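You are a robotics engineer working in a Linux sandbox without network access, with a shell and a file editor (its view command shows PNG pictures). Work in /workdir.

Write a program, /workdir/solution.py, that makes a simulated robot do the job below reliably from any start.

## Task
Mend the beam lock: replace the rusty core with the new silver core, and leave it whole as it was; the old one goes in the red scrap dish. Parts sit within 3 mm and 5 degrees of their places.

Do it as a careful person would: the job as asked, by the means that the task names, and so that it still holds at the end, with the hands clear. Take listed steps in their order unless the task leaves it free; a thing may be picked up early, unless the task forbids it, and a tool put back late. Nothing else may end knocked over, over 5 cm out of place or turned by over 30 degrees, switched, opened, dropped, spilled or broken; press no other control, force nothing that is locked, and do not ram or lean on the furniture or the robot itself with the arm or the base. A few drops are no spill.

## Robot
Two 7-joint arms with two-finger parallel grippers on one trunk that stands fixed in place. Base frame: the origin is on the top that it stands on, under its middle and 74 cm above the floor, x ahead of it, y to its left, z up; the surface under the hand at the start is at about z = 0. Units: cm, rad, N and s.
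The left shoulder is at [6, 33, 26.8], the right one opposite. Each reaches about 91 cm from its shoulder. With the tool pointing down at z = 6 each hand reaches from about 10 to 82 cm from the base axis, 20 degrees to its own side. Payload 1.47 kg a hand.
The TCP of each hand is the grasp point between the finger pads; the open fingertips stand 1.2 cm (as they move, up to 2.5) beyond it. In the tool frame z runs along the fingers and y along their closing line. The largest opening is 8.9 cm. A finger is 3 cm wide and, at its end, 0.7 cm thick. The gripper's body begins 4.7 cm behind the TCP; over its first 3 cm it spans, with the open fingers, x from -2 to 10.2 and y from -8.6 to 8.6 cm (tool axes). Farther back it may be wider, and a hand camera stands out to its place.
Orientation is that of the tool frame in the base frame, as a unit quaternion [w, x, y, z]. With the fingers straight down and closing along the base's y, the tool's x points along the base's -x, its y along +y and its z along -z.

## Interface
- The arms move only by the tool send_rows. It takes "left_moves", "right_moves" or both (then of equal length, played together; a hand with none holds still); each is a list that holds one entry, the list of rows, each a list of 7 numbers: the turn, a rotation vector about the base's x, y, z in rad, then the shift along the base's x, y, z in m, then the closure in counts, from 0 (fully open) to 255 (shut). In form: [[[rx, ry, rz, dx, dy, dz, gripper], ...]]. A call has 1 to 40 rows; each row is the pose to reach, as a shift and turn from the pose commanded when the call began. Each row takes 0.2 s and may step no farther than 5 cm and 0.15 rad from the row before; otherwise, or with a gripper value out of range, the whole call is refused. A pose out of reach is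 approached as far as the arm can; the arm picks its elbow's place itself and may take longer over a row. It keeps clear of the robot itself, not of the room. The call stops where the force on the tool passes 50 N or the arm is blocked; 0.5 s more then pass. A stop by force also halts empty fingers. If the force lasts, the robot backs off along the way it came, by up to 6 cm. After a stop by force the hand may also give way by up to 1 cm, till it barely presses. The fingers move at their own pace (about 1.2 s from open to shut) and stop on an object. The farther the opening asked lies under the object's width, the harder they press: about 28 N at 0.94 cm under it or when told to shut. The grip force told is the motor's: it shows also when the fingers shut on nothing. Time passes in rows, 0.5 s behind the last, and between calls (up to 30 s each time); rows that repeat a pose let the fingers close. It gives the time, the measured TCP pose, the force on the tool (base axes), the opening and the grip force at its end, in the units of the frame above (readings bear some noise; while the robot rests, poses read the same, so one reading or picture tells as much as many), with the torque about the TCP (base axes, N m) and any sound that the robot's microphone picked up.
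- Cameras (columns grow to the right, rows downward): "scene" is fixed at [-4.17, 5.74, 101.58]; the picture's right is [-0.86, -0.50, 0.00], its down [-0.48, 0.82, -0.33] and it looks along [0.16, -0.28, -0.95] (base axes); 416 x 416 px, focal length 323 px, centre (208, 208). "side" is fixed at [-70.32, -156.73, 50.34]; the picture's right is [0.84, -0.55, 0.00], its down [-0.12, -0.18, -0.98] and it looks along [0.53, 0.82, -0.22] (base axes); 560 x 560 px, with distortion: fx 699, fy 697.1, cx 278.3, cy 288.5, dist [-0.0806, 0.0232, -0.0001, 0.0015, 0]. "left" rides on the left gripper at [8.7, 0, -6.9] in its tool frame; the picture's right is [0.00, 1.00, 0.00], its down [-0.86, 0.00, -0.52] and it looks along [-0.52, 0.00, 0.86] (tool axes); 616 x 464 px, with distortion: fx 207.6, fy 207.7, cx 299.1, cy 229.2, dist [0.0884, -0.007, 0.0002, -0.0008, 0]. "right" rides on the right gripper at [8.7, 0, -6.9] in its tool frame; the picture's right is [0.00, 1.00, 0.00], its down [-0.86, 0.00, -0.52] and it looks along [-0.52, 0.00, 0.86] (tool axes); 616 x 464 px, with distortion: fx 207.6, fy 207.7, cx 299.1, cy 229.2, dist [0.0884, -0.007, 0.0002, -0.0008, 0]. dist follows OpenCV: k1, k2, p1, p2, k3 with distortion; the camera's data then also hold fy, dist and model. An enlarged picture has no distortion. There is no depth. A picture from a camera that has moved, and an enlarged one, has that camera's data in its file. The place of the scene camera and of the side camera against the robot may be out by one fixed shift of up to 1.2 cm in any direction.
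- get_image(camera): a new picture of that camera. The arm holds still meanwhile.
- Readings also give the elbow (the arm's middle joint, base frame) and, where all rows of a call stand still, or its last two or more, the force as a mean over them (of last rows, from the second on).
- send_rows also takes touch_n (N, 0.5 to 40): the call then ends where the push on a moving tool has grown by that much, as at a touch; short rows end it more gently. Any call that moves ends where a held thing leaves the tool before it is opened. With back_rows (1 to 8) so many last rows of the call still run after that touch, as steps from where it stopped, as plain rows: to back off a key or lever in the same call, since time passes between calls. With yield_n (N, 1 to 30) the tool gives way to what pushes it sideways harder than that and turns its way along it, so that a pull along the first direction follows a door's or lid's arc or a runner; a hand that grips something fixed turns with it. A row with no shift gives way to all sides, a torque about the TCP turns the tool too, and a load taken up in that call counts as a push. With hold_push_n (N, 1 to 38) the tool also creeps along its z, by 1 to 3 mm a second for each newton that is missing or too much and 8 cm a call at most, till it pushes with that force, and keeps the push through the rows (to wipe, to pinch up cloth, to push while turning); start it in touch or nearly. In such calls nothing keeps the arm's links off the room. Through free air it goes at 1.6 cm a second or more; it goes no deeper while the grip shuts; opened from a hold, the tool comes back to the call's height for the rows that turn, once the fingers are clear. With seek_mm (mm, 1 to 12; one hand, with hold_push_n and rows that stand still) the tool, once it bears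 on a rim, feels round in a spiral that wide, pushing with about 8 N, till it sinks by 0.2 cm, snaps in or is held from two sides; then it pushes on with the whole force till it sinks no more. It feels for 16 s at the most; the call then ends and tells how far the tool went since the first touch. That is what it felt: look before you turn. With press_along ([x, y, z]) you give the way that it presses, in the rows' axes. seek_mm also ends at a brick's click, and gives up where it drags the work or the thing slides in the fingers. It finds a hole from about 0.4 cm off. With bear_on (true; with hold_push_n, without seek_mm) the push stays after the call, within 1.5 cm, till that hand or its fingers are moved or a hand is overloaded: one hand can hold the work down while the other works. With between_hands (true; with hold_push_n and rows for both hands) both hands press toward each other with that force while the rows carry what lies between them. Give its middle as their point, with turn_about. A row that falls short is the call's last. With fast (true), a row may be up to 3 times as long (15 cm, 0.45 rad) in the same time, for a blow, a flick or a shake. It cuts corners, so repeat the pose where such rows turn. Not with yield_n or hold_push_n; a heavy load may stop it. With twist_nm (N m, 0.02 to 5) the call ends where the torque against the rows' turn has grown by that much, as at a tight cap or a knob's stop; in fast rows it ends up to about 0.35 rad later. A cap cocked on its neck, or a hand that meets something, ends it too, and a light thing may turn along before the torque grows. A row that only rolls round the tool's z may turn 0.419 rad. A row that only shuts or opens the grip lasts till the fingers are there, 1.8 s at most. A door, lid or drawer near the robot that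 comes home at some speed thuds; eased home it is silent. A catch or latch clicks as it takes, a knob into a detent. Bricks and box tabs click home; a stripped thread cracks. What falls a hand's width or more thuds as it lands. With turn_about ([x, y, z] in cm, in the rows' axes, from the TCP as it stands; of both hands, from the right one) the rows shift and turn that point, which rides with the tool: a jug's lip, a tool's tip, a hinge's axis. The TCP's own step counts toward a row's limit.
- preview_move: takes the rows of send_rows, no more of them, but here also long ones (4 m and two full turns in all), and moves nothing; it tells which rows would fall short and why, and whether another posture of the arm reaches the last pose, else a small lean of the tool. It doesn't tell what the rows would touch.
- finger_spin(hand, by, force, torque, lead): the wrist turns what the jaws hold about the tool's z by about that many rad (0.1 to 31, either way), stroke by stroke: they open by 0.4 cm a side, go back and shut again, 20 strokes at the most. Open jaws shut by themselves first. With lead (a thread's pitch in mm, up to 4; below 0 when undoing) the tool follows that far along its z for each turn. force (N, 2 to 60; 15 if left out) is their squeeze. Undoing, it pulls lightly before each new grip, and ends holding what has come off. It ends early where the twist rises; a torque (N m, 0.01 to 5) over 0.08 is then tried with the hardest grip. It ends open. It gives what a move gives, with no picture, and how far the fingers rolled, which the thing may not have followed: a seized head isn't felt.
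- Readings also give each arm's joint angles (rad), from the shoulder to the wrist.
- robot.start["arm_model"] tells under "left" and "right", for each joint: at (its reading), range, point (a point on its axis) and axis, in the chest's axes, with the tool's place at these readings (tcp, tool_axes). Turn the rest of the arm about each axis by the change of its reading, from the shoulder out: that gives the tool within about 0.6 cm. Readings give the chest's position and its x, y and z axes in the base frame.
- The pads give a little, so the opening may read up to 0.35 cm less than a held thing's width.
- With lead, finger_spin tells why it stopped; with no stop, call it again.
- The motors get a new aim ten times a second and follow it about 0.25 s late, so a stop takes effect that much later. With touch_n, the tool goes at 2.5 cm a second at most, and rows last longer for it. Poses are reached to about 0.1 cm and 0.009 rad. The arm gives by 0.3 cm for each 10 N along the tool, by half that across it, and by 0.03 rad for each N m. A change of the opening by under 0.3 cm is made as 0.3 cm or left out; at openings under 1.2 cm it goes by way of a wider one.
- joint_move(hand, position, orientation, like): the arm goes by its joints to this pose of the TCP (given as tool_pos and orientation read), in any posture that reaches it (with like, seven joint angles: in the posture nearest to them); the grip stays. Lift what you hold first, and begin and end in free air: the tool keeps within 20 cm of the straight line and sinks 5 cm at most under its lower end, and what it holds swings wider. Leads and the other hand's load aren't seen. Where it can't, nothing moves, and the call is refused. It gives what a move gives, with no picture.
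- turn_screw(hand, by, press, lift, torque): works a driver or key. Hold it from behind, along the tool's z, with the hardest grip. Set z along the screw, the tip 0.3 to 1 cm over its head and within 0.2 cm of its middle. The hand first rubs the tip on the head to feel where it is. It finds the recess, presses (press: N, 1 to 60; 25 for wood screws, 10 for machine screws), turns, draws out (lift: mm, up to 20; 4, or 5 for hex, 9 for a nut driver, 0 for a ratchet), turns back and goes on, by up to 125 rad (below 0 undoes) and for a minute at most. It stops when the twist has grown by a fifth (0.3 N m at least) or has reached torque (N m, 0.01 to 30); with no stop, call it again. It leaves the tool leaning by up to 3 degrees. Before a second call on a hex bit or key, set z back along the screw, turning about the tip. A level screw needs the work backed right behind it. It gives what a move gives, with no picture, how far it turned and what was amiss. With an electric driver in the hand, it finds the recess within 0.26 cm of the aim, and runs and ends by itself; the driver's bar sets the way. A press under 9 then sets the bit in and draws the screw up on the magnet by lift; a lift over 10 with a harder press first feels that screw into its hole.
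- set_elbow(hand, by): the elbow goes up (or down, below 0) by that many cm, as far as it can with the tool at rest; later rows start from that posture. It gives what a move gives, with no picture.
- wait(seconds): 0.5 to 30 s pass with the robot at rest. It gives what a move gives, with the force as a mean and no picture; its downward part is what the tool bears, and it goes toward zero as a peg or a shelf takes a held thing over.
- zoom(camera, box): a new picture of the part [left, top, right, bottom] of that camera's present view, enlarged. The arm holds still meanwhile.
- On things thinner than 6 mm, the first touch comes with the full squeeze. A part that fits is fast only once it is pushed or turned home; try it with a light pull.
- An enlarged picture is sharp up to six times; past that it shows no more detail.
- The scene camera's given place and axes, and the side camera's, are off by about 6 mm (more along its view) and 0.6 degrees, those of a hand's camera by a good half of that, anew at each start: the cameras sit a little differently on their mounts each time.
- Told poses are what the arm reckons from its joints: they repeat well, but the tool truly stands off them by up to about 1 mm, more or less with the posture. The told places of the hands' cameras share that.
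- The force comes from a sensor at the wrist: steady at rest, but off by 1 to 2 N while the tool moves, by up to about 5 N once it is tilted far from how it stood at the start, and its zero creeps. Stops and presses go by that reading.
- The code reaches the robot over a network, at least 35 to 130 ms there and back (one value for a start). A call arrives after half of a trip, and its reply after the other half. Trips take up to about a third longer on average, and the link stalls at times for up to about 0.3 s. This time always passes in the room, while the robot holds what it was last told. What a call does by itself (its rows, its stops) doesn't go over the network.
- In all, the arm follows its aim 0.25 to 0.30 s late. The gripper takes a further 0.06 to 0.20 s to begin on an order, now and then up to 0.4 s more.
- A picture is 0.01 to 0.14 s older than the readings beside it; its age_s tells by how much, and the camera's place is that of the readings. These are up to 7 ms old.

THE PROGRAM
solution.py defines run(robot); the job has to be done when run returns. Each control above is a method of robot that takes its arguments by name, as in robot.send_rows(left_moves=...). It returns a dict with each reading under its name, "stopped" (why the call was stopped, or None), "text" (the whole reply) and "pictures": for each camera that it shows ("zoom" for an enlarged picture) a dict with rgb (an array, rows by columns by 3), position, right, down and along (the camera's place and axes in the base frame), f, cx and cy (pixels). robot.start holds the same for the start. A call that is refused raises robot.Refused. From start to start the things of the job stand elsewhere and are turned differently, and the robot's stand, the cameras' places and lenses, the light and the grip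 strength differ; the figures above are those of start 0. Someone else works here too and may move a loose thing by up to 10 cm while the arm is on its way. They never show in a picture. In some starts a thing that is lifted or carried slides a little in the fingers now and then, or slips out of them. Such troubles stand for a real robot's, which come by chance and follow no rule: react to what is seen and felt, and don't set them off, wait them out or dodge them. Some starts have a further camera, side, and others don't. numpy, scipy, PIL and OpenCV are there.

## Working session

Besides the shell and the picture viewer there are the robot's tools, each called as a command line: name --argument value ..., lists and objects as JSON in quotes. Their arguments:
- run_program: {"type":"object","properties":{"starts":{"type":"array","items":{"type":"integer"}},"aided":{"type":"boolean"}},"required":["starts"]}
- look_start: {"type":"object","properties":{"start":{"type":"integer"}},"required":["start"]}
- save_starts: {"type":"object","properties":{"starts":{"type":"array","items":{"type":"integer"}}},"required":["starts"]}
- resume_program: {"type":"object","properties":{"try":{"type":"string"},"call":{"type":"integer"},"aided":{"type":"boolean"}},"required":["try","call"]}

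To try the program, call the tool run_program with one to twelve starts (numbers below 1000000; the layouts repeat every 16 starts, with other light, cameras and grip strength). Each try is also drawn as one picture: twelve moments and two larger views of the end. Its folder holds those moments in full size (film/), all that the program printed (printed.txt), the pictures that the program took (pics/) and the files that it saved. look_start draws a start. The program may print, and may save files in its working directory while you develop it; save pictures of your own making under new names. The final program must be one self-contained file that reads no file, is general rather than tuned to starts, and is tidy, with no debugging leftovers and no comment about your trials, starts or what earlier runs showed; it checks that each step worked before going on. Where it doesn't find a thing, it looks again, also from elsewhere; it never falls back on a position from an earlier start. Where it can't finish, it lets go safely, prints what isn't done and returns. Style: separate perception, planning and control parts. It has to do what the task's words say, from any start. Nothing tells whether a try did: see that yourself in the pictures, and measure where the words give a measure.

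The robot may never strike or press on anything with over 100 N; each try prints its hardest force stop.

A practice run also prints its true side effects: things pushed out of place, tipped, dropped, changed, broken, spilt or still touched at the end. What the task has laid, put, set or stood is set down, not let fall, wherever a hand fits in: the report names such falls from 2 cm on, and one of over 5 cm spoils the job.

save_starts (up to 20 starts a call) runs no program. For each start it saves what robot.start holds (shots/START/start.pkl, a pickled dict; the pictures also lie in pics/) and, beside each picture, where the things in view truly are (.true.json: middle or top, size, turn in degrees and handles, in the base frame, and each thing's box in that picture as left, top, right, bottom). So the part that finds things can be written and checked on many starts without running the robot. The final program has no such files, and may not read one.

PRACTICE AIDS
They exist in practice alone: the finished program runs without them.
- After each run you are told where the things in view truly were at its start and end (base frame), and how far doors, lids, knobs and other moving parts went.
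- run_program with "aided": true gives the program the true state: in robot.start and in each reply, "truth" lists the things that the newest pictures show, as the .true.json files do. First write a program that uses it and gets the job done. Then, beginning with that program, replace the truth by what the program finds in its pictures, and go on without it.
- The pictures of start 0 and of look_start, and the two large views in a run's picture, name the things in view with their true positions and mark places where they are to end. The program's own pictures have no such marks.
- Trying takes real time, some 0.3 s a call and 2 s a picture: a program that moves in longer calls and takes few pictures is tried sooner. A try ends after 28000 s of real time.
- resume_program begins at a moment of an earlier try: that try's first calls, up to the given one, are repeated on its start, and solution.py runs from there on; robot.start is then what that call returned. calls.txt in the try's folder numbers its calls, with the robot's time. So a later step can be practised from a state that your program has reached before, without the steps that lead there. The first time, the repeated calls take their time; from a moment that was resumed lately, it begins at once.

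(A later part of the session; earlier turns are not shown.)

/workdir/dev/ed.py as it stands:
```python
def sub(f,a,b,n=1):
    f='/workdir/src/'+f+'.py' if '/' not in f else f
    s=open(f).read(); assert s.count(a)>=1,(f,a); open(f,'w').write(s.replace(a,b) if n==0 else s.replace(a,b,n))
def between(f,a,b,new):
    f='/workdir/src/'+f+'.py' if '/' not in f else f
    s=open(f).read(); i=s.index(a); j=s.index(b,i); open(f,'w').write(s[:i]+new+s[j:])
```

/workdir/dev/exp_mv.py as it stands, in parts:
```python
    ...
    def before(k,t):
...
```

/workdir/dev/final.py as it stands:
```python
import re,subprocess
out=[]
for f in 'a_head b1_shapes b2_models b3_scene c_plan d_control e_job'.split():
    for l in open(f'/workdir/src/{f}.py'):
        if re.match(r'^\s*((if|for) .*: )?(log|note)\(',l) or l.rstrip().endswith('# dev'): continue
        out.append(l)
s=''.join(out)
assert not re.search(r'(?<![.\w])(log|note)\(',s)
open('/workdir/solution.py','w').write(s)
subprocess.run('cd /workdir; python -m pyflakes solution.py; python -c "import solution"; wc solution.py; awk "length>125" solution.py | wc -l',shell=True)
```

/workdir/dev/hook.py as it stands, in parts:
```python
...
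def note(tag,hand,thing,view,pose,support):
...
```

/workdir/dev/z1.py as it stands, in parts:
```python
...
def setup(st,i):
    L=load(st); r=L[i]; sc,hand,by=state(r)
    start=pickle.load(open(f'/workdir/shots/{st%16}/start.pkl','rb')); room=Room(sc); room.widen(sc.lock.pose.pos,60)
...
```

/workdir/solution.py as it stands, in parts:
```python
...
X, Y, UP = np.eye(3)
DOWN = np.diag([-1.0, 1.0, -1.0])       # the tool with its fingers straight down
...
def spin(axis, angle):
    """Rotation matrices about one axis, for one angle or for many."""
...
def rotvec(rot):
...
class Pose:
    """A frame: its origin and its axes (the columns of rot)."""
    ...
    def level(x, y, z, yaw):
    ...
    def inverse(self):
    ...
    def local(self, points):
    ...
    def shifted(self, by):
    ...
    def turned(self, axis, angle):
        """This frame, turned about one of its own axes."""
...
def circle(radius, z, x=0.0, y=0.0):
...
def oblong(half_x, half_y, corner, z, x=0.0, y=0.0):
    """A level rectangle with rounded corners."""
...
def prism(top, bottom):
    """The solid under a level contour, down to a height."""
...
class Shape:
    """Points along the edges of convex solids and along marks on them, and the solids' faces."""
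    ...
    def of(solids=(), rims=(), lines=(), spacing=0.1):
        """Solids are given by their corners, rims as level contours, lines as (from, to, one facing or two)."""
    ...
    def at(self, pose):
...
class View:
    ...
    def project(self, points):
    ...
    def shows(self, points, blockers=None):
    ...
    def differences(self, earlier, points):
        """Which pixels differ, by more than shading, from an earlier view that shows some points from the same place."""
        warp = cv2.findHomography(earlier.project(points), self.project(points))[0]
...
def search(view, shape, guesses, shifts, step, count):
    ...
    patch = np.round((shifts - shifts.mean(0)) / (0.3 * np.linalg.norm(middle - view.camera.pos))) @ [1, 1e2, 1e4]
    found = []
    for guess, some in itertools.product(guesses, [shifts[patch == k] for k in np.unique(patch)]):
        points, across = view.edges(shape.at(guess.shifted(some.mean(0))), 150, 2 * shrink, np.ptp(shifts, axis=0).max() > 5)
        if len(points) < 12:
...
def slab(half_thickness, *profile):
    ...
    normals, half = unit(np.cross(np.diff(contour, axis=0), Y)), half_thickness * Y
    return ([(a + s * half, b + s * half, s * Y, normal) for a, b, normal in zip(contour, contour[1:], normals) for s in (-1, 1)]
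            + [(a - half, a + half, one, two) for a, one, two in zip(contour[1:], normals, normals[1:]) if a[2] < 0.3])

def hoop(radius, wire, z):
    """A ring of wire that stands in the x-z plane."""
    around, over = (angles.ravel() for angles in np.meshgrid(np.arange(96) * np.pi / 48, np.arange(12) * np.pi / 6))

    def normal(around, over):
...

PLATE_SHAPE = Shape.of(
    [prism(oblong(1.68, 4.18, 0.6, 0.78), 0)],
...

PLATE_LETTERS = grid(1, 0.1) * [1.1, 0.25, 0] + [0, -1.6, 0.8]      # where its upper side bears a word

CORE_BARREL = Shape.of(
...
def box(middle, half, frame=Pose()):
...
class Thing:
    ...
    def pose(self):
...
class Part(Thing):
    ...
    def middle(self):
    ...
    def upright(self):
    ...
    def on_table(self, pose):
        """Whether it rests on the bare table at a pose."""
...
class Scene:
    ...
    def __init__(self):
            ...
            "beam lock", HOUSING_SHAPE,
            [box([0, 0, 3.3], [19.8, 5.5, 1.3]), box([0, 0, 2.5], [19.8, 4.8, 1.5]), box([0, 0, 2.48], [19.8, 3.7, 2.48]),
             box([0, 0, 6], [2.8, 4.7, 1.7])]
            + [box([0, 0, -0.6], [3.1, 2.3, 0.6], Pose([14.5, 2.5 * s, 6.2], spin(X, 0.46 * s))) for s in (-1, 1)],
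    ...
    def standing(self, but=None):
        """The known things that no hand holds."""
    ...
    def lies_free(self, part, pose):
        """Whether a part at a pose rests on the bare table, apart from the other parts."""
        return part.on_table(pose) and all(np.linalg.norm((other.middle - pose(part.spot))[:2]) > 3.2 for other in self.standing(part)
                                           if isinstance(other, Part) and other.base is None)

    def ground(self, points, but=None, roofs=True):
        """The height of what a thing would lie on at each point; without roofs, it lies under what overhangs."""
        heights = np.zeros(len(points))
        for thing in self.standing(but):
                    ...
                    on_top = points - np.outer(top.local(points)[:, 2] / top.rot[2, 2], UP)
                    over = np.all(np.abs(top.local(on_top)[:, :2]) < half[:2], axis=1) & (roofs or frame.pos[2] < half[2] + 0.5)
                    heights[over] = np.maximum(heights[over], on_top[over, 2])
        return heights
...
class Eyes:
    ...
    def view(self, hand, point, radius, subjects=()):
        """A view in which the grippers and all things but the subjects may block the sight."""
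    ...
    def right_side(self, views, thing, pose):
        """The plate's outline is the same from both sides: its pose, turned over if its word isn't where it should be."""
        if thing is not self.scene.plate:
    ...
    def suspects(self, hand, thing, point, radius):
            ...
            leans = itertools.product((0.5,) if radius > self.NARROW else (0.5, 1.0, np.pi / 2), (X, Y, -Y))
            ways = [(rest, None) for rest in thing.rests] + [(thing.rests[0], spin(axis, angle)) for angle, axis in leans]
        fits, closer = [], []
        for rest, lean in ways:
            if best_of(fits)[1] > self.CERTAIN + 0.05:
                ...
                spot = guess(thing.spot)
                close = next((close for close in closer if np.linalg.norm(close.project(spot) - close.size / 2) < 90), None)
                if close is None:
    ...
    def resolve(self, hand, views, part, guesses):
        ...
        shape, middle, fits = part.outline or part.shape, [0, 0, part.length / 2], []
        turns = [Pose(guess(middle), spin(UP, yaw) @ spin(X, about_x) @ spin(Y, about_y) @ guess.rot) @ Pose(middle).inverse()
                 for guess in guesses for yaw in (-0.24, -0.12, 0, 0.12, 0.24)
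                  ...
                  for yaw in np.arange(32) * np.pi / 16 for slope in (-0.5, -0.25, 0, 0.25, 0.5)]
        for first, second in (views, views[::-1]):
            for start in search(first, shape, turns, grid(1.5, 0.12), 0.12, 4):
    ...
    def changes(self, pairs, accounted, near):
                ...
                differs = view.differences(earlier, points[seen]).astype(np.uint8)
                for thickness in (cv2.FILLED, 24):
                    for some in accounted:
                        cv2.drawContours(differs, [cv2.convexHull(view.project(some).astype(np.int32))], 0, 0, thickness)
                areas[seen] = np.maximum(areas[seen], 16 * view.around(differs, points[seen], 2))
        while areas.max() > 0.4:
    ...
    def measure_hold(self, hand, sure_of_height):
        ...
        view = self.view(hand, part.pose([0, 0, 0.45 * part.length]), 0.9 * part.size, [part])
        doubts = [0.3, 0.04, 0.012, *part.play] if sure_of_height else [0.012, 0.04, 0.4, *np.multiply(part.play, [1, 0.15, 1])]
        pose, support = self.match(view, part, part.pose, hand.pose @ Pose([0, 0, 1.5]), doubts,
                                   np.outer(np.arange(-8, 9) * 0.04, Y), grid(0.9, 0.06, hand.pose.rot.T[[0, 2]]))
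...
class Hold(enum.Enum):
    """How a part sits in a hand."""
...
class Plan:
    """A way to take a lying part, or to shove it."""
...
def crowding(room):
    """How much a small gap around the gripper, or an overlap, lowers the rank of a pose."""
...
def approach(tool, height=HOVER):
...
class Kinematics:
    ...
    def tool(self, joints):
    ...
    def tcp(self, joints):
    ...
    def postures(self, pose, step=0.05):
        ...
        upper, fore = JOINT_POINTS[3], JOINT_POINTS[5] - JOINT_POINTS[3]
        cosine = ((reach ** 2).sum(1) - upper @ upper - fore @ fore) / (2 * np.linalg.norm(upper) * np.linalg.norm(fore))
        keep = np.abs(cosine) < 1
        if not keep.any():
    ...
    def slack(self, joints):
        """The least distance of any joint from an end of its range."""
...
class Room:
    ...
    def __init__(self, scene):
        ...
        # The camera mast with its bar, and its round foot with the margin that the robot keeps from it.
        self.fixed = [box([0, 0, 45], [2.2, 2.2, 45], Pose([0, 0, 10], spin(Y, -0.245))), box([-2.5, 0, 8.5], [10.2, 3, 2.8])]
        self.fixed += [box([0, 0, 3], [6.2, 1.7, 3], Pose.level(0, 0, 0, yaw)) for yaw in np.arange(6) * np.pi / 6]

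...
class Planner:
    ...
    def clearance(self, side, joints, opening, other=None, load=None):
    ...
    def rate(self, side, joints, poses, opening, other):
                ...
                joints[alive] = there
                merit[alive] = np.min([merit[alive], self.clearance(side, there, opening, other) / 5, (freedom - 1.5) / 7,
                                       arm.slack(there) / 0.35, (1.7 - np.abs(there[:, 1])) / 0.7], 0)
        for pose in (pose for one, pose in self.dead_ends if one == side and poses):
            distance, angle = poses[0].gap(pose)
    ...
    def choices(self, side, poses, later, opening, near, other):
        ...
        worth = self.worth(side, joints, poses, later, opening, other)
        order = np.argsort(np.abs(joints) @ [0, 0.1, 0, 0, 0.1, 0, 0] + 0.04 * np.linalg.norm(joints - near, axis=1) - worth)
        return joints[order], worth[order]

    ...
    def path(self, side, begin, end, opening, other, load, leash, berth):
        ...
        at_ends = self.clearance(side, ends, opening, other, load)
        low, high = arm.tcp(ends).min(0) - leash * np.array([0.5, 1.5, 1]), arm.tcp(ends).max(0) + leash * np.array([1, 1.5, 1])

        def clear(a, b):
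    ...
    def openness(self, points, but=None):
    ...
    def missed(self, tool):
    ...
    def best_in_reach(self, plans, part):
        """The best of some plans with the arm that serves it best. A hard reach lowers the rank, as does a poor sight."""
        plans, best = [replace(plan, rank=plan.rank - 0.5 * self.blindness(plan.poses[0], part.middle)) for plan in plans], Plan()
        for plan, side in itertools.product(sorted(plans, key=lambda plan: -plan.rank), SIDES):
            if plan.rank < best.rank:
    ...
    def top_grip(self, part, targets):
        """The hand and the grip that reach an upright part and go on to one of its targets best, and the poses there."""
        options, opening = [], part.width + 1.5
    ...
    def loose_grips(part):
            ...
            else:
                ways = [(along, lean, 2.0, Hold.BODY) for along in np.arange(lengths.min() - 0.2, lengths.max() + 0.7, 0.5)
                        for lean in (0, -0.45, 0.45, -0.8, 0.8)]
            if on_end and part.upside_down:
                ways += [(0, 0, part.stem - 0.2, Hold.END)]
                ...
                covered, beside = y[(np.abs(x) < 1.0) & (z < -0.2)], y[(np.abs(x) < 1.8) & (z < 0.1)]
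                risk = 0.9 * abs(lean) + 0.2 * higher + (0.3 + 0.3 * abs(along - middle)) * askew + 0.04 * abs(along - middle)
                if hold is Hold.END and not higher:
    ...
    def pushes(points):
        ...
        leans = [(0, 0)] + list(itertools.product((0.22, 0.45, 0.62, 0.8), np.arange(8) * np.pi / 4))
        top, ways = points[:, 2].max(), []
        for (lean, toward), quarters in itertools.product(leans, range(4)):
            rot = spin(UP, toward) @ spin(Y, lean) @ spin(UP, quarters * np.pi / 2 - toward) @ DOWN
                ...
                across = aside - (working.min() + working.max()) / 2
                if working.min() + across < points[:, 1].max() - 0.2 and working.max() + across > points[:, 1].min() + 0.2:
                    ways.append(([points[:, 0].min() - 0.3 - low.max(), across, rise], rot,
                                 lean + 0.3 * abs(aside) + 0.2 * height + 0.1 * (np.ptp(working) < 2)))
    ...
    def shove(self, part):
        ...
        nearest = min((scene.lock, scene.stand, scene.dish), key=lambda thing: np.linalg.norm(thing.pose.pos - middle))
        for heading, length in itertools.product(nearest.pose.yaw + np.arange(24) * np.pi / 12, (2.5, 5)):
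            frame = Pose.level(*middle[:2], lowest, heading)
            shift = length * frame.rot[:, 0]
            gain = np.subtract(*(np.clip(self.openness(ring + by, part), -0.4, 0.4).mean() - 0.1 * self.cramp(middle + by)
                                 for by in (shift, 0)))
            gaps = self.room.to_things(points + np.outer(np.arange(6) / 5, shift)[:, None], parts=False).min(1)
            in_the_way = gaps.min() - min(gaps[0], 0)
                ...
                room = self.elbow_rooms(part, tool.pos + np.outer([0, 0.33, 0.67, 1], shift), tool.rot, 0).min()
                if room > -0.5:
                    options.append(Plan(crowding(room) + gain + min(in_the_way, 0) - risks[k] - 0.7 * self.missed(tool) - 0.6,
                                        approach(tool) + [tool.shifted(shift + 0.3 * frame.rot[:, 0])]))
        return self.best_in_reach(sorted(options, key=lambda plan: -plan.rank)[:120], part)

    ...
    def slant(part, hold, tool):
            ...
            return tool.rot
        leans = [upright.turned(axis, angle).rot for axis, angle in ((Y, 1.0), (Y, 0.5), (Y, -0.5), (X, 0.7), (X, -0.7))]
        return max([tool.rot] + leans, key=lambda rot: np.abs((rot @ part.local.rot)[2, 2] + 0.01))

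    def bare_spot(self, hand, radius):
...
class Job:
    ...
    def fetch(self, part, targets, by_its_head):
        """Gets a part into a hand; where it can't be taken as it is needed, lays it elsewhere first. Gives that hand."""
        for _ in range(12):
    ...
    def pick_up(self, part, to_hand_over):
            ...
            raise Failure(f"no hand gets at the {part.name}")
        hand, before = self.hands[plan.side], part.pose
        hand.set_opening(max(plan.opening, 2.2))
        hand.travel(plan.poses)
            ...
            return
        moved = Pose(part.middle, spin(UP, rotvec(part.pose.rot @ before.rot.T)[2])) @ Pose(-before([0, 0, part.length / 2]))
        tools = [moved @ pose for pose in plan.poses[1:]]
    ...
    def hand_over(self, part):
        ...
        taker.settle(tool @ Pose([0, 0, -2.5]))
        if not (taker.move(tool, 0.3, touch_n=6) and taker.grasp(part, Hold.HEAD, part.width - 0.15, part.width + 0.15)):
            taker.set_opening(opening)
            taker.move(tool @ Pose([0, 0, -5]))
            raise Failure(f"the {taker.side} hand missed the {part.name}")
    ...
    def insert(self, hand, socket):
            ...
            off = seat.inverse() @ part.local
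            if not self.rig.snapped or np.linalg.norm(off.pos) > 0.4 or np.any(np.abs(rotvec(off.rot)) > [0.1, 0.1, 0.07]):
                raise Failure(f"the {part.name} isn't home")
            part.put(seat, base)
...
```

```bash
cd /workdir/dev; python - <<'E'
from ed import *
sub('b1_shapes','"""Which pixels differ, by more than shading, from an earlier view that shows some points from the same place."""','"""Which pixels differ, by more than shading, from an earlier view of some points from the same place."""')
sub('b1_shapes','''    found = []
    for guess, some in''','''    sliding, found = np.ptp(shifts, axis=0).max() > 5, []
    for guess, some in''')
sub('b1_shapes','150, 2 * shrink, np.ptp(shifts, axis=0).max() > 5)','150, 2 * shrink, sliding)')
between('b2_models','    return ([(a + s * half, b + s * half, s * Y','\n\n\ndef hoop','''    sides = [(a + s * half, b + s * half, s * Y, normal)
             for a, b, normal in zip(contour, contour[1:], normals) for s in (-1, 1)]
    end = [(a - half, a + half, one, two) for a, one, two in zip(contour[1:], normals, normals[1:]) if a[2] < 0.3]
    return sides + end''')
between('b2_models','PLATE_SHAPE = Shape.of(','\nPLATE_LETTERS','''PLATE_HOLES = [circle(0.86, 0), circle(0.22, 0, y=2.8), circle(0.4, 0, -0.8, -3), circle(0.4, 0, 0.8, -3)]
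PLATE_SHAPE = (Shape.of([prism(oblong(1.68, 4.18, 0.6, 0.78), 0)], [hole + 0.8 * UP for hole in PLATE_HOLES])
               + Shape.of(rims=PLATE_HOLES).at(Pose(rot=DOWN)))
''')
sub('b3_scene','''box([0, 0, 2.5], [19.8, 4.8, 1.5]), box([0, 0, 2.48], [19.8, 3.7, 2.48]),
             box([0, 0, 6], [2.8, 4.7, 1.7])]''','''box([0, 0, 2.5], [19.8, 4.8, 1.5]),
             box([0, 0, 2.48], [19.8, 3.7, 2.48]), box([0, 0, 6], [2.8, 4.7, 1.7])]''')
between('b3_scene','        return part.on_table(pose) and all(','\n\n    def ground','''        others = [other.middle for other in self.standing(part) if isinstance(other, Part) and other.base is None]
        return part.on_table(pose) and all(np.linalg.norm((other - pose(part.spot))[:2]) > 3.2 for other in others)''')
sub('b3_scene','''                    over = np.all(np.abs(top.local(on_top)[:, :2]) < half[:2], axis=1) & (roofs or frame.pos[2] < half[2] + 0.5)
''','''                    counts = roofs or frame.pos[2] < half[2] + 0.5
                    over = np.all(np.abs(top.local(on_top)[:, :2]) < half[:2], axis=1) & counts
''')
sub('b3_scene','''"""The plate's outline is the same from both sides: its pose, turned over if its word isn't where it should be."""''','''"""The plate's outline is the same from both sides: its pose, turned over unless its word shows."""''')
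sub('b3_scene','''            ways = [(rest, None) for rest in thing.rests] + [(thing.rests[0], spin(axis, angle)) for angle, axis in leans]
''','''            ways = [(rest, None) for rest in thing.rests]
            ways += [(thing.rests[0], spin(axis, angle)) for angle, axis in leans]
''')
sub('b3_scene','close = next((close for close in closer if np.linalg.norm(close.project(spot) - close.size / 2) < 90), None)','close = next((one for one in closer if np.linalg.norm(one.project(spot) - one.size / 2) < 90), None)')
between('b3_scene','        turns = [Pose(guess(middle), spin(UP, yaw) @ spin(X, about_x)','        for first, second in (views','''        centred = Pose(middle).inverse()
        turns = [Pose(guess(middle), spin(UP, yaw) @ spin(X, about_x) @ spin(Y, about_y) @ guess.rot) @ centred
                 for guess in guesses for yaw in (-0.24, -0.12, 0, 0.12, 0.24)
                 for about_x, about_y in itertools.product((-0.6, -0.3, 0, 0.3, 0.6), repeat=2)]
        turns += [Pose(guesses[0](middle), spin(UP, yaw) @ spin(Y, slope) @ part.rests[0].rot) @ centred
                  for yaw in np.arange(32) * np.pi / 16 for slope in (-0.5, -0.25, 0, 0.25, 0.5)]
''')
sub('b3_scene','''                for thickness in (cv2.FILLED, 24):
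                    for some in accounted:
                        cv2.drawContours(differs, [cv2.convexHull(view.project(some).astype(np.int32))], 0, 0, thickness)
''','''                for some, thickness in itertools.product(accounted, (cv2.FILLED, 24)):
                    cv2.drawContours(differs, [cv2.convexHull(view.project(some).astype(np.int32))], 0, 0, thickness)
''')
sub('b3_scene','''        doubts = [0.3, 0.04, 0.012, *part.play] if sure_of_height else [0.012, 0.04, 0.4, *np.multiply(part.play, [1, 0.15, 1])]
''','''        doubts = ([0.3, 0.04, 0.012, *part.play] if sure_of_height
                  else [0.012, 0.04, 0.4, *np.multiply(part.play, [1, 0.15, 1])])
''')
sub('c_plan','''        cosine = ((reach ** 2).sum(1) - upper @ upper - fore @ fore) / (2 * np.linalg.norm(upper) * np.linalg.norm(fore))
''','''        cosine = ((reach ** 2).sum(1) - upper @ upper - fore @ fore) / (2 * np.sqrt(upper @ upper * (fore @ fore)))
''')
sub('c_plan','spin(Y, -0.245))), box([-2.5, 0, 8.5], [10.2, 3, 2.8])]','spin(Y, -0.245))),\n                      box([-2.5, 0, 8.5], [10.2, 3, 2.8])]')
sub('c_plan','''self.clearance(side, there, opening, other) / 5, (freedom - 1.5) / 7,
                                       arm.slack(there) / 0.35, (1.7 - np.abs(there[:, 1])) / 0.7], 0)''','''self.clearance(side, there, opening, other) / 5,
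                                       (freedom - 1.5) / 7, arm.slack(there) / 0.35,
                                       (1.7 - np.abs(there[:, 1])) / 0.7], 0)''')
sub('c_plan','''        order = np.argsort(np.abs(joints) @ [0, 0.1, 0, 0, 0.1, 0, 0] + 0.04 * np.linalg.norm(joints - near, axis=1) - worth)
''','''        strain = np.abs(joints) @ [0, 0.1, 0, 0, 0.1, 0, 0]
        order = np.argsort(strain + 0.04 * np.linalg.norm(joints - near, axis=1) - worth)
''')
sub('c_plan','''        low, high = arm.tcp(ends).min(0) - leash * np.array([0.5, 1.5, 1]), arm.tcp(ends).max(0) + leash * np.array([1, 1.5, 1])
''','''        low = arm.tcp(ends).min(0) - leash * np.array([0.5, 1.5, 1])
        high = arm.tcp(ends).max(0) + leash * np.array([1, 1.5, 1])
''')
between('c_plan','        """The best of some plans with the arm','        for plan, side in itertools.product(sorted','''        """The best of some plans, with the arm that serves it best. A hard reach or a poor sight lowers the rank."""
        plans = [replace(plan, rank=plan.rank - 0.5 * self.blindness(plan.poses[0], part.middle)) for plan in plans]
        best = Plan()
''')
sub('c_plan','"""The hand and the grip that reach an upright part and go on to one of its targets best, and the poses there."""','"""The hand and the grip that best take an upright part to one of its targets, and the poses there."""')
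sub('c_plan','''                ways = [(along, lean, 2.0, Hold.BODY) for along in np.arange(lengths.min() - 0.2, lengths.max() + 0.7, 0.5)
''','''                ways = [(along, lean, 2.0, Hold.BODY)
                        for along in np.arange(lengths.min() - 0.2, lengths.max() + 0.7, 0.5)
''')
sub('c_plan','risk = 0.9 * abs(lean) + 0.2 * higher + (0.3 + 0.3 * abs(along - middle)) * askew + 0.04 * abs(along - middle)','risk = 0.9 * abs(lean) + 0.2 * higher + 0.3 * askew + (0.04 + 0.3 * askew) * abs(along - middle)')
sub('c_plan','''        top, ways = points[:, 2].max(), []
''','''        (back, right, _), (_, left, top), ways = points.min(0), points.max(0), []
''')
sub('c_plan','''                if working.min() + across < points[:, 1].max() - 0.2 and working.max() + across > points[:, 1].min() + 0.2:
                    ways.append(([points[:, 0].min() - 0.3 - low.max(), across, rise], rot,''','''                if working.min() + across < left - 0.2 and working.max() + across > right + 0.2:
                    ways.append(([back - 0.3 - low.max(), across, rise], rot,''')
sub('c_plan','''            gain = np.subtract(*(np.clip(self.openness(ring + by, part), -0.4, 0.4).mean() - 0.1 * self.cramp(middle + by)
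                                 for by in (shift, 0)))
''','''            gain = freedom(shift) - freedom(0)
''')
sub('c_plan','''        for heading, length in itertools.product(nearest.pose.yaw''','''
        def freedom(shift):
            return np.clip(self.openness(ring + shift, part), -0.4, 0.4).mean() - 0.1 * self.cramp(middle + shift)

        for yaw, length in itertools.product(nearest.pose.yaw''')
sub('c_plan','frame = Pose.level(*middle[:2], lowest, heading)','frame = Pose.level(*middle[:2], lowest, yaw)')
between('c_plan','                if room > -0.5:\n                    options.append(Plan(crowding(room) + gain','        return self.best_in_reach(sorted(options','''                rank = crowding(room) + gain + min(in_the_way, 0) - risks[k] - 0.7 * self.missed(tool) - 0.6
                if room > -0.5:
                    options.append(Plan(rank, approach(tool) + [tool.shifted(shift + 0.3 * frame.rot[:, 0])]))
''')
sub('c_plan','''        leans = [upright.turned(axis, angle).rot for axis, angle in ((Y, 1.0), (Y, 0.5), (Y, -0.5), (X, 0.7), (X, -0.7))]
''','''        leans = [upright.turned(axis, angle).rot
                 for axis, angle in ((Y, 1.0), (Y, 0.5), (Y, -0.5), (X, 0.7), (X, -0.7))]
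''')
sub('e_job','"""Gets a part into a hand; where it can\'t be taken as it is needed, lays it elsewhere first. Gives that hand."""','"""Gets a part into a hand, and gives that hand. If it can\'t be taken as needed, lays it elsewhere first."""')
sub('e_job','''        hand, before = self.hands[plan.side], part.pose
''','''        hand, before, middle = self.hands[plan.side], part.pose, part.middle
''')
sub('e_job','@ Pose(-before([0, 0, part.length / 2]))','@ Pose(-middle)')
sub('e_job','''        if not (taker.move(tool, 0.3, touch_n=6) and taker.grasp(part, Hold.HEAD, part.width - 0.15, part.width + 0.15)):
''','''        if not (taker.move(tool, 0.3, touch_n=6)
                and taker.grasp(part, Hold.HEAD, part.width - 0.15, part.width + 0.15)):
''')
sub('e_job','''            if not self.rig.snapped or np.linalg.norm(off.pos) > 0.4 or np.any(np.abs(rotvec(off.rot)) > [0.1, 0.1, 0.07]):
''','''            sits = np.linalg.norm(off.pos) < 0.4 and np.all(np.abs(rotvec(off.rot)) < [0.1, 0.1, 0.07])
            if not (sits and self.rig.snapped):
''')
E
python final.py 2>&1 | tail -2; cd ..; awk 'length>120 {print FNR": "$0}' solution.py
cat > dev/lint.py <<'E'
import ast,builtins,collections,re
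src=open('/workdir/solution.py').read(); t=ast.parse(src)
words=collections.Counter(re.findall(r'[A-Za-z_]\w*',src))
for n in ast.walk(t):
    if isinstance(n,(ast.FunctionDef,ast.ClassDef)) and words[n.name]<2 and not n.name.startswith('__'): print('unused',n.name)
    if isinstance(n,ast.FunctionDef):
        st={x.id for x in ast.walk(n) if isinstance(x,ast.Name) and isinstance(x.ctx,ast.Store)}|{a.arg for a in n.args.args}
        ld={x.id for x in ast.walk(n) if isinstance(x,ast.Name) and isinstance(x.ctx,ast.Load)}
        for v in st-ld-{'_','self'}: print('unused local',n.name,v)
for n in t.body:
    if isinstance(n,ast.Assign):
        for x in ast.walk(n.targets[0]):
            if isinstance(x,ast.Name) and words[x.id]<2: print('unused',x.id)
st={x.id for x in ast.walk(t) if isinstance(x,ast.Name) and isinstance(x.ctx,ast.Store)}|{a.arg for a in ast.walk(t) if isinstance(a,ast.arg)}|{n.name for n in ast.walk(t) if isinstance(n,(ast.FunctionDef,ast.ClassDef))}|{(a.asname or a.name) for a in ast.walk(t) if isinstance(a,ast.alias)}|{n.name for n in ast.walk(t) if isinstance(n,ast.ExceptHandler)}
print('undefined',{x.id for x in ast.walk(t) if isinstance(x,ast.Name)}-st-set(dir(builtins)))
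attrs={x.attr for x in ast.walk(t) if isinstance(x,ast.Attribute) and isinstance(x.ctx,ast.Store)}-{x.attr for x in ast.walk(t) if isinstance(x,ast.Attribute) and isinstance(x.ctx,ast.Load)}
print('write-only',attrs)
E
python dev/lint.py; grep -n "print(" solution.py; sed -i 's/L=load(st);/L=load(st,51 if st<30 else None);/' dev/z1.py; cd dev; python z1.py | head -3
```

```text
  2410  15278 126670 solution.py
0
unused local search score
unused local resolve hand
undefined set()
write-only set()
2408:        print(f"Stopped because {trouble}. Not done: {'; '.join(undone)}.")
2410:        print("The new core is in the lock, the lock is whole again, and the rusty core is in the scrap dish.")
17 80 [22.64 39.01  0.3 ] [ 0.99 -0.14 -0.04] lock [20.47 17.72  0.06] -1.6727275908159007 stand [19.91 46.53 -0.02] -1.534328787389849
  left -2.94 Hold.BODY open 6.29 at [22.64 39.01  2.25] z [ 0.  0. -1.] x [0.14 0.99 0.  ] room -0.38 merit 0.6 blind 0.041666666666666664 shift [0. 0. 0.]
  left -1.33 None open 0 at [18.71 39.82  2.94] z [-0.3  -0.32 -0.9 ] x [-0.95  0.02  0.31] room 0.04 merit 0.34 blind 0.0 shift [5.3  0.19 0.  ]
```

```bash
cd /workdir; ls; ls dev | head -80; python dev/lint.py; grep -n "score" src/b3_scene.py | head -40; grep -n "def resolve" -A25 src/*.py | head -60
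```

```text
dev
log.txt
pics
replies.txt
runs
shots
solution.py
src
src_024
src_031
src_033
src_041
src_043
src_047
src_048
src_051
start0
aid.py
aid2.py
base.py
build.sh
bx.py
bx2.py
cal1.py
cal2.py
cal3.py
carve.py
carve2.py
chg.py
chk239.py
col.py
col2.py
cores.pkl
delta0L.npy
drop.py
drop2.py
e1.py
e10.py
e11.py
e12.py
e13.py
e14.py
e15.py
e16.py
e2.py
e3.py
e4.py
e5.py
e6.py
e7.py
e8.py
e9.py
ed.py
edge.py
exp_chg.py
exp_drag.py
exp_flip.py
exp_foot.py
exp_jm.py
exp_mv.py
exp_pl.py
exp_res.py
exp_u.py
final.py
fix5.py
force.py
hook.py
jm.py
jm2.pkl
jm2.py
jm3.py
jm4.py
kin0.py
lay.py
lay2.py
leash.py
lg.sh
lg2.py
lint.py
lock1.py
log5.pkl
lv.py
m.png
m1.png
m2.png
mc.py
mc1.txt
mc2.txt
meet.py
mk_exp.py
mk_res.py
mont.py
ov.py
pin1.py
pin2.py
pp.py
pr.py
unused local search score
unused local resolve hand
undefined set()
write-only set()
372:                        note(f'discover {guess.score:.2f} {"" if lean is None else "lean"}', hand, thing, close, *fits[-1])
src/b3_scene.py:382:    def resolve(self, hand, views, part, guesses):
src/b3_scene.py-383-        """Finds the height and lean of a part from two views, near some guesses. Tells whether both bear it out."""
src/b3_scene.py-384-        shape, middle, fits = part.outline or part.shape, [0, 0, part.length / 2], []
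src/b3_scene.py-385-        centred = Pose(middle).inverse()
src/b3_scene.py-386-        turns = [Pose(guess(middle), spin(UP, yaw) @ spin(X, about_x) @ spin(Y, about_y) @ guess.rot) @ centred
src/b3_scene.py-387-                 for guess in guesses for yaw in (-0.24, -0.12, 0, 0.12, 0.24)
src/b3_scene.py-388-                 for about_x, about_y in itertools.product((-0.6, -0.3, 0, 0.3, 0.6), repeat=2)]
src/b3_scene.py-389-        turns += [Pose(guesses[0](middle), spin(UP, yaw) @ spin(Y, slope) @ part.rests[0].rot) @ centred
src/b3_scene.py-390-                  for yaw in np.arange(32) * np.pi / 16 for slope in (-0.5, -0.25, 0, 0.25, 0.5)]
src/b3_scene.py-391-        for first, second in (views, views[::-1]):
src/b3_scene.py-392-            for start in search(first, shape, turns, grid(1.5, 0.12), 0.12, 4):
src/b3_scene.py-393-                start = fit([(first, shape)], start, Pose(start(middle)), [0.3, 0.3, 0.3, 0.1, 0.1, 0.1], 0.2)[0]
src/b3_scene.py-394-                along = np.outer(np.arange(-30, 31) * 0.1, unit(start(middle) - first.camera.pos))
src/b3_scene.py-395-                for start in search(second, shape, [start], along, 0.1, 1):
src/b3_scene.py-396-                    for reach in (0.4, 0.15):
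src/b3_scene.py-397-                        start, support = fit([(view, shape) for view in views], start, Pose(start(middle)),
src/b3_scene.py-398-                                             [0.5, 0.5, 0.5, 0.2, 0.2, 0.2], reach)
src/b3_scene.py-399-                    points = start(shape.points[::5])
src/b3_scene.py-400-                    if points[:, 2].min() > -0.4 and self.may_be(views, part, start):
src/b3_scene.py-401-                        fits.append((start, support * min(1, np.mean([view.shows(points) for view in views]) / 0.6)))
src/b3_scene.py-402-        pose, support = best_of(fits)
src/b3_scene.py-403-        for view in views: note('resolve', hand, part, view, pose, support)
src/b3_scene.py-404-        if support > self.SURE:
src/b3_scene.py-405-            part.put(self.right_side(views, part, pose))
src/b3_scene.py-406-        return support > self.SURE
src/b3_scene.py-407-
```

```bash
cd /workdir; grep -n "def search" -A32 src/*.py | cut -c1-170; grep -n "\.resolve(" src/*.py; cat dev/final.py; cat dev/ed.py
```

```text
src/b1_shapes.py:202:def search(view, shape, guesses, shifts, step, count):
src/b1_shapes.py-203-    """Slides some guesses of a shape's pose by many shifts. Gives the best few poses that differ."""
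src/b1_shapes.py-204-    middle = guesses[0](shape.points.mean(0)) + shifts.mean(0)
src/b1_shapes.py-205-    shrink = max(1.05, 0.5 * step * view.scale(middle))
src/b1_shapes.py-206-    maps = view.edge_maps(shrink)
src/b1_shapes.py-207-    _, height, width = maps.shape
src/b1_shapes.py-208-    # Shifts are taken in patches, within which the shape shows the same edges.
src/b1_shapes.py-209-    patch = np.round((shifts - shifts.mean(0)) / (0.3 * np.linalg.norm(middle - view.camera.pos))) @ [1, 1e2, 1e4]
src/b1_shapes.py-210-    sliding, found = np.ptp(shifts, axis=0).max() > 5, []
src/b1_shapes.py-211-    for guess, some in itertools.product(guesses, [shifts[patch == k] for k in np.unique(patch)]):
src/b1_shapes.py-212-        points, across = view.edges(shape.at(guess.shifted(some.mean(0))), 150, 2 * shrink, sliding)
src/b1_shapes.py-213-        if len(points) < 12:
src/b1_shapes.py-214-            continue
src/b1_shapes.py-215-        x, y, z = (view.camera.local(points - some.mean(0)).T[:, None].astype(np.float32)
src/b1_shapes.py-216-                   + (some @ view.camera.rot).T[:, :, None].astype(np.float32))
src/b1_shapes.py-217-        zoom, (left, top) = np.float32(view.focal / shrink) / np.maximum(z, 0.1), (view.centre + 0.5) / shrink + 1
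src/b1_shapes.py-218-        column = np.clip(x * zoom + np.float32(left), 0, width - 1).astype(np.int32)
src/b1_shapes.py-219-        row = np.clip(y * zoom + np.float32(top), 0, height - 1).astype(np.int32)
src/b1_shapes.py-220-        scores = balanced(maps.ravel()[(heading(across, 8) * height + row) * width + column], across)
src/b1_shapes.py-221-        found.append((scores.max(), guess.shifted(some[scores.argmax()])))
src/b1_shapes.py-222-    best, probes = [], shape.points[::1 + len(shape.points) // 200]
src/b1_shapes.py-223-    for score, pose in sorted(found, key=lambda entry: -entry[0]):
src/b1_shapes.py-224-        if len(best) < count and all(cdist(pose(probes), old(probes)).min(1).max() > 3 * step for old in best):
src/b1_shapes.py-225-            best.append(pose)
src/b1_shapes.py-226-            pose.score = score  # dev
src/b1_shapes.py-227-    return best
src/b1_shapes.py-228-
src/b1_shapes.py-229-
src/b1_shapes.py-230-def fit(sights, guess, pivot, doubts, reach, start=None):
src/b1_shapes.py-231-    """Moves a pose until the edges of its shapes meet those in their views, given as (view, shape).
src/b1_shapes.py-232-
src/b1_shapes.py-233-    Doubts tell how far the guess may be off along and about the pivot's axes; reach is how far the
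src/b1_shapes.py-234-    start may be off, in cm. Gives the pose and its support."""
src/e_job.py:192:        return self.eyes.resolve(hand, views, part, guesses)
import re,subprocess
out=[]
for f in 'a_head b1_shapes b2_models b3_scene c_plan d_control e_job'.split():
    for l in open(f'/workdir/src/{f}.py'):
        if re.match(r'^\s*((if|for) .*: )?(log|note)\(',l) or l.rstrip().endswith('# dev'): continue
        out.append(l)
s=''.join(out)
assert not re.search(r'(?<![.\w])(log|note)\(',s)
open('/workdir/solution.py','w').write(s)
subprocess.run('cd /workdir; python -m pyflakes solution.py; python -c "import solution"; wc solution.py; awk "length>125" solution.py | wc -l',shell=True)
def sub(f,a,b,n=1):
    f='/workdir/src/'+f+'.py' if '/' not in f else f
    s=open(f).read(); assert s.count(a)>=1,(f,a); open(f,'w').write(s.replace(a,b) if n==0 else s.replace(a,b,n))
def between(f,a,b,new):
    f='/workdir/src/'+f+'.py' if '/' not in f else f
    s=open(f).read(); i=s.index(a); j=s.index(b,i); open(f,'w').write(s[:i]+new+s[j:])
```

```bash
cd /workdir; grep -n "def note" -A22 src/*.py dev/base.py dev/*.py | head -50; grep -n "\.score" src/*.py | cut -c1-170; sed -n 180,193p src/e_job.py
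```

```text
dev/e13.py:7:    def note(o):
dev/e13.py-8-        for t in o['truth']: T[t['name']]=t
dev/e13.py-9-    note(robot.start)
dev/e13.py-10-    room.put('board',Pose([44,0,0]),[0,0,13],[12,60,13])
dev/e13.py-11-    for side,s in(('left',1),('right',-1)):
dev/e13.py-12-        h=rig.hands[side]
dev/e13.py-13-        h.move(Pose([h.pose.pos[0],h.pose.pos[1],38],DOWN),step=4)
dev/e13.py-14-    t0=0
dev/e13.py-15-    for side,s in(('left',1),('right',-1)):
dev/e13.py-16-        h=rig.hands[side]
dev/e13.py-17-        for y in(15,45):
dev/e13.py-18-            h.travel([down([27,s*y],0,37).turned(UP,0)]); note(robot.get_image(camera=side))
dev/e13.py-19-    lock=lev(T['carrier beam']); room.put('beam',lock,[0,0,2.5],[19.8,5.5,2.5]); room.put('housing',lock,[0,0,4.25],[3.2,4.8,4.25]); room.put('foot',lock,[14,0,4.2],[5,5,4.2]); room.put('parts',lock,[0,0,9],[2,4.2,2.5],True)
dev/e13.py-20-    lf=lev(T['beam lock leaflet']); room.put('board',lf@Pose([0,-9.65,0],spin(X,-0.47)),[0,3,15],[21,3,15])
dev/e13.py-21-    st=lev(T['core stand']); c=T['new silver core']; d=T['red scrap dish']['centre']
dev/e13.py-22-    L=[('key',lock.pos,lock.yaw,11.7+4,2),('plate',lock.pos,lock.yaw+np.pi/2,10.3+4,5),('sK',st([3.4,-2,0]),st.yaw,6.4,2),('sP',st([3.4,3,0]),st.yaw,6,2),('new',c['centre'],np.radians(c['yaw']),5.8,3),('dish',d,np.pi/2,6,3)]
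dev/e13.py-23-    for n,p,yaw,z,w in L:
dev/e13.py-24-        opts=[(P.merit(side,[down(p,yaw+a,z+7),down(p,yaw+a,z)],w),side,a) for side in SIDES for a in(0,np.pi)]
dev/e13.py-25-        print(n,[(round(float(m),2),s[0]) for m,s,a in opts])
dev/e13.py-26-        opts=[o for o in sorted(opts) if o[0]>0]
dev/e13.py-27-        for m,side,a in opts[:1]+opts[1:][-1:]:
dev/e13.py-28-            h=rig.hands[side]
dev/e13.py-29-            try:
--
dev/hook.py:10:def note(tag,hand,thing,view,pose,support):
dev/hook.py-11-    t=TRUTH.get(NAMES[thing.name]); e=''
dev/hook.py-12-    if t and pose is not None:
dev/hook.py-13-        c=pose([0,0,thing.length/2]) if isinstance(thing,Part) else pose([0,9.65,0]) if thing.name=='leaflet' else pose.pos
dev/hook.py-14-        e=f"err {(c-t['centre'])[:3 if isinstance(thing,Part) else 2]} yaw {(np.degrees(pose.yaw)-t['yaw']+180)%360-180:.1f} tilt {np.degrees(np.arccos(min(1,pose.rot[2,2]))):.1f}/{t['tilt']}"
dev/hook.py-15-    log(f'   [{view.index}]',tag,hand.side[0],thing.name,support,e)
dev/hook.py-16-    LOG[view.index]['notes'].append(dict(tag=tag,name=thing.name,pose=pp(pose),support=support,fitted=[p.name for p in JOB[0].scene.things if p.base is thing is JOB[0].scene.lock]))
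dev/hook.py-17-_view=Eyes.view
dev/hook.py-18-def view(s,hand,point,radius,subjects=()):
dev/hook.py-19-    v=_view(s,hand,point,radius,subjects); v.index=len(LOG); known=s.scene.known()
dev/hook.py-20-    LOG.append(dict(side=hand.side,png=cv2.imencode('.png',v.rgb)[1],f=v.focal,centre=v.centre,camera=pp(v.camera),point=np.array(point),radius=radius,subjects=[t.name for t in subjects],
dev/hook.py-21-      scene={t.name:(pp(t.local),t.base and (getattr(t.base,'name',None) or t.base.side)) for t in known},hands={h.side:(pp(h.pose),h.opening,h.joints) for h in (hand,hand.other)},truth=dict(TRUTH),notes=[],call=CALLS[0]))
dev/hook.py-22-    return v
dev/hook.py-23-Eyes.view=view
dev/hook.py-24-JOB=[]
dev/hook.py-25-_init=Job.__init__
dev/hook.py-26-def init(s,robot): _init(s,robot); JOB.append(s)
dev/hook.py-27-Job.__init__=init
dev/hook.py-28-class Spy:
dev/hook.py-29-    def __init__(s,r): s._r=r; s.start=r.start; s.Refused=r.Refused
dev/hook.py-30-    def __getattr__(s,n):
dev/hook.py-31-        def f(**k):
dev/hook.py-32-            CALLS[0]+=1
--
dev/lv.py:6:def note(*a): pass
dev/lv.py-7-NAMES={'beam lock':'carrier beam','stand':'core stand','scrap dish':'red scrap dish','leaflet':'beam lock leaflet','key':'blue key','ring pin':'ring pin','plate':'retaining plate','rusty core':'rusty core','new core':'new silver core'}
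src/b1_shapes.py:226:            pose.score = score  # dev
src/b3_scene.py:372:                        note(f'discover {guess.score:.2f} {"" if lean is None else "lean"}', hand, thing, close, *fits[-1])
            if self.examine(thing, here[:3]):
                return True
            suspects = [entry for entry in suspects if entry[0] not in here]
        return False

    def examine(self, part, guesses):
        """Looks from two sides at a place where a part may lie. Tells whether it does."""
        middle = guesses[0]([0, 0, part.length / 2])
        hand = self.look_down(middle, max(middle[2] + 13, 17))
        views = [self.eyes.view(hand, middle, 1.5 * part.size, [part])]
        hand.travel([self.planner.second_look(hand, middle)])
        views.append(self.eyes.view(hand, middle, 1.5 * part.size, [part]))
        return self.eyes.resolve(hand, views, part, guesses)
```

```bash
cd /workdir; cp -r src src_057; python - <<'E'
import sys; sys.path.insert(0,'dev')
from ed import *
sub('b1_shapes',"    for score, pose in sorted(found","    for _, pose in sorted(found")
sub('b1_shapes',"            pose.score = score  # dev\n","")
sub('b3_scene',"""note(f'discover {guess.score:.2f} {"" if""","""note(f'discover {"" if""")
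sub('b3_scene',"def resolve(self, hand, views, part, guesses)","def resolve(self, views, part, guesses)")
sub('b3_scene',"note('resolve', hand, part","note('resolve', None, part")
sub('e_job',"self.eyes.resolve(hand, views","self.eyes.resolve(views")
sub('/workdir/dev/hook.py',"tag,hand.side[0],","tag,hand and hand.side[0],")
E
python dev/final.py; python dev/lint.py
```

```text
  2410  15276 126654 solution.py
0
undefined set()
write-only set()
python3.13: No module named pyflakes
```

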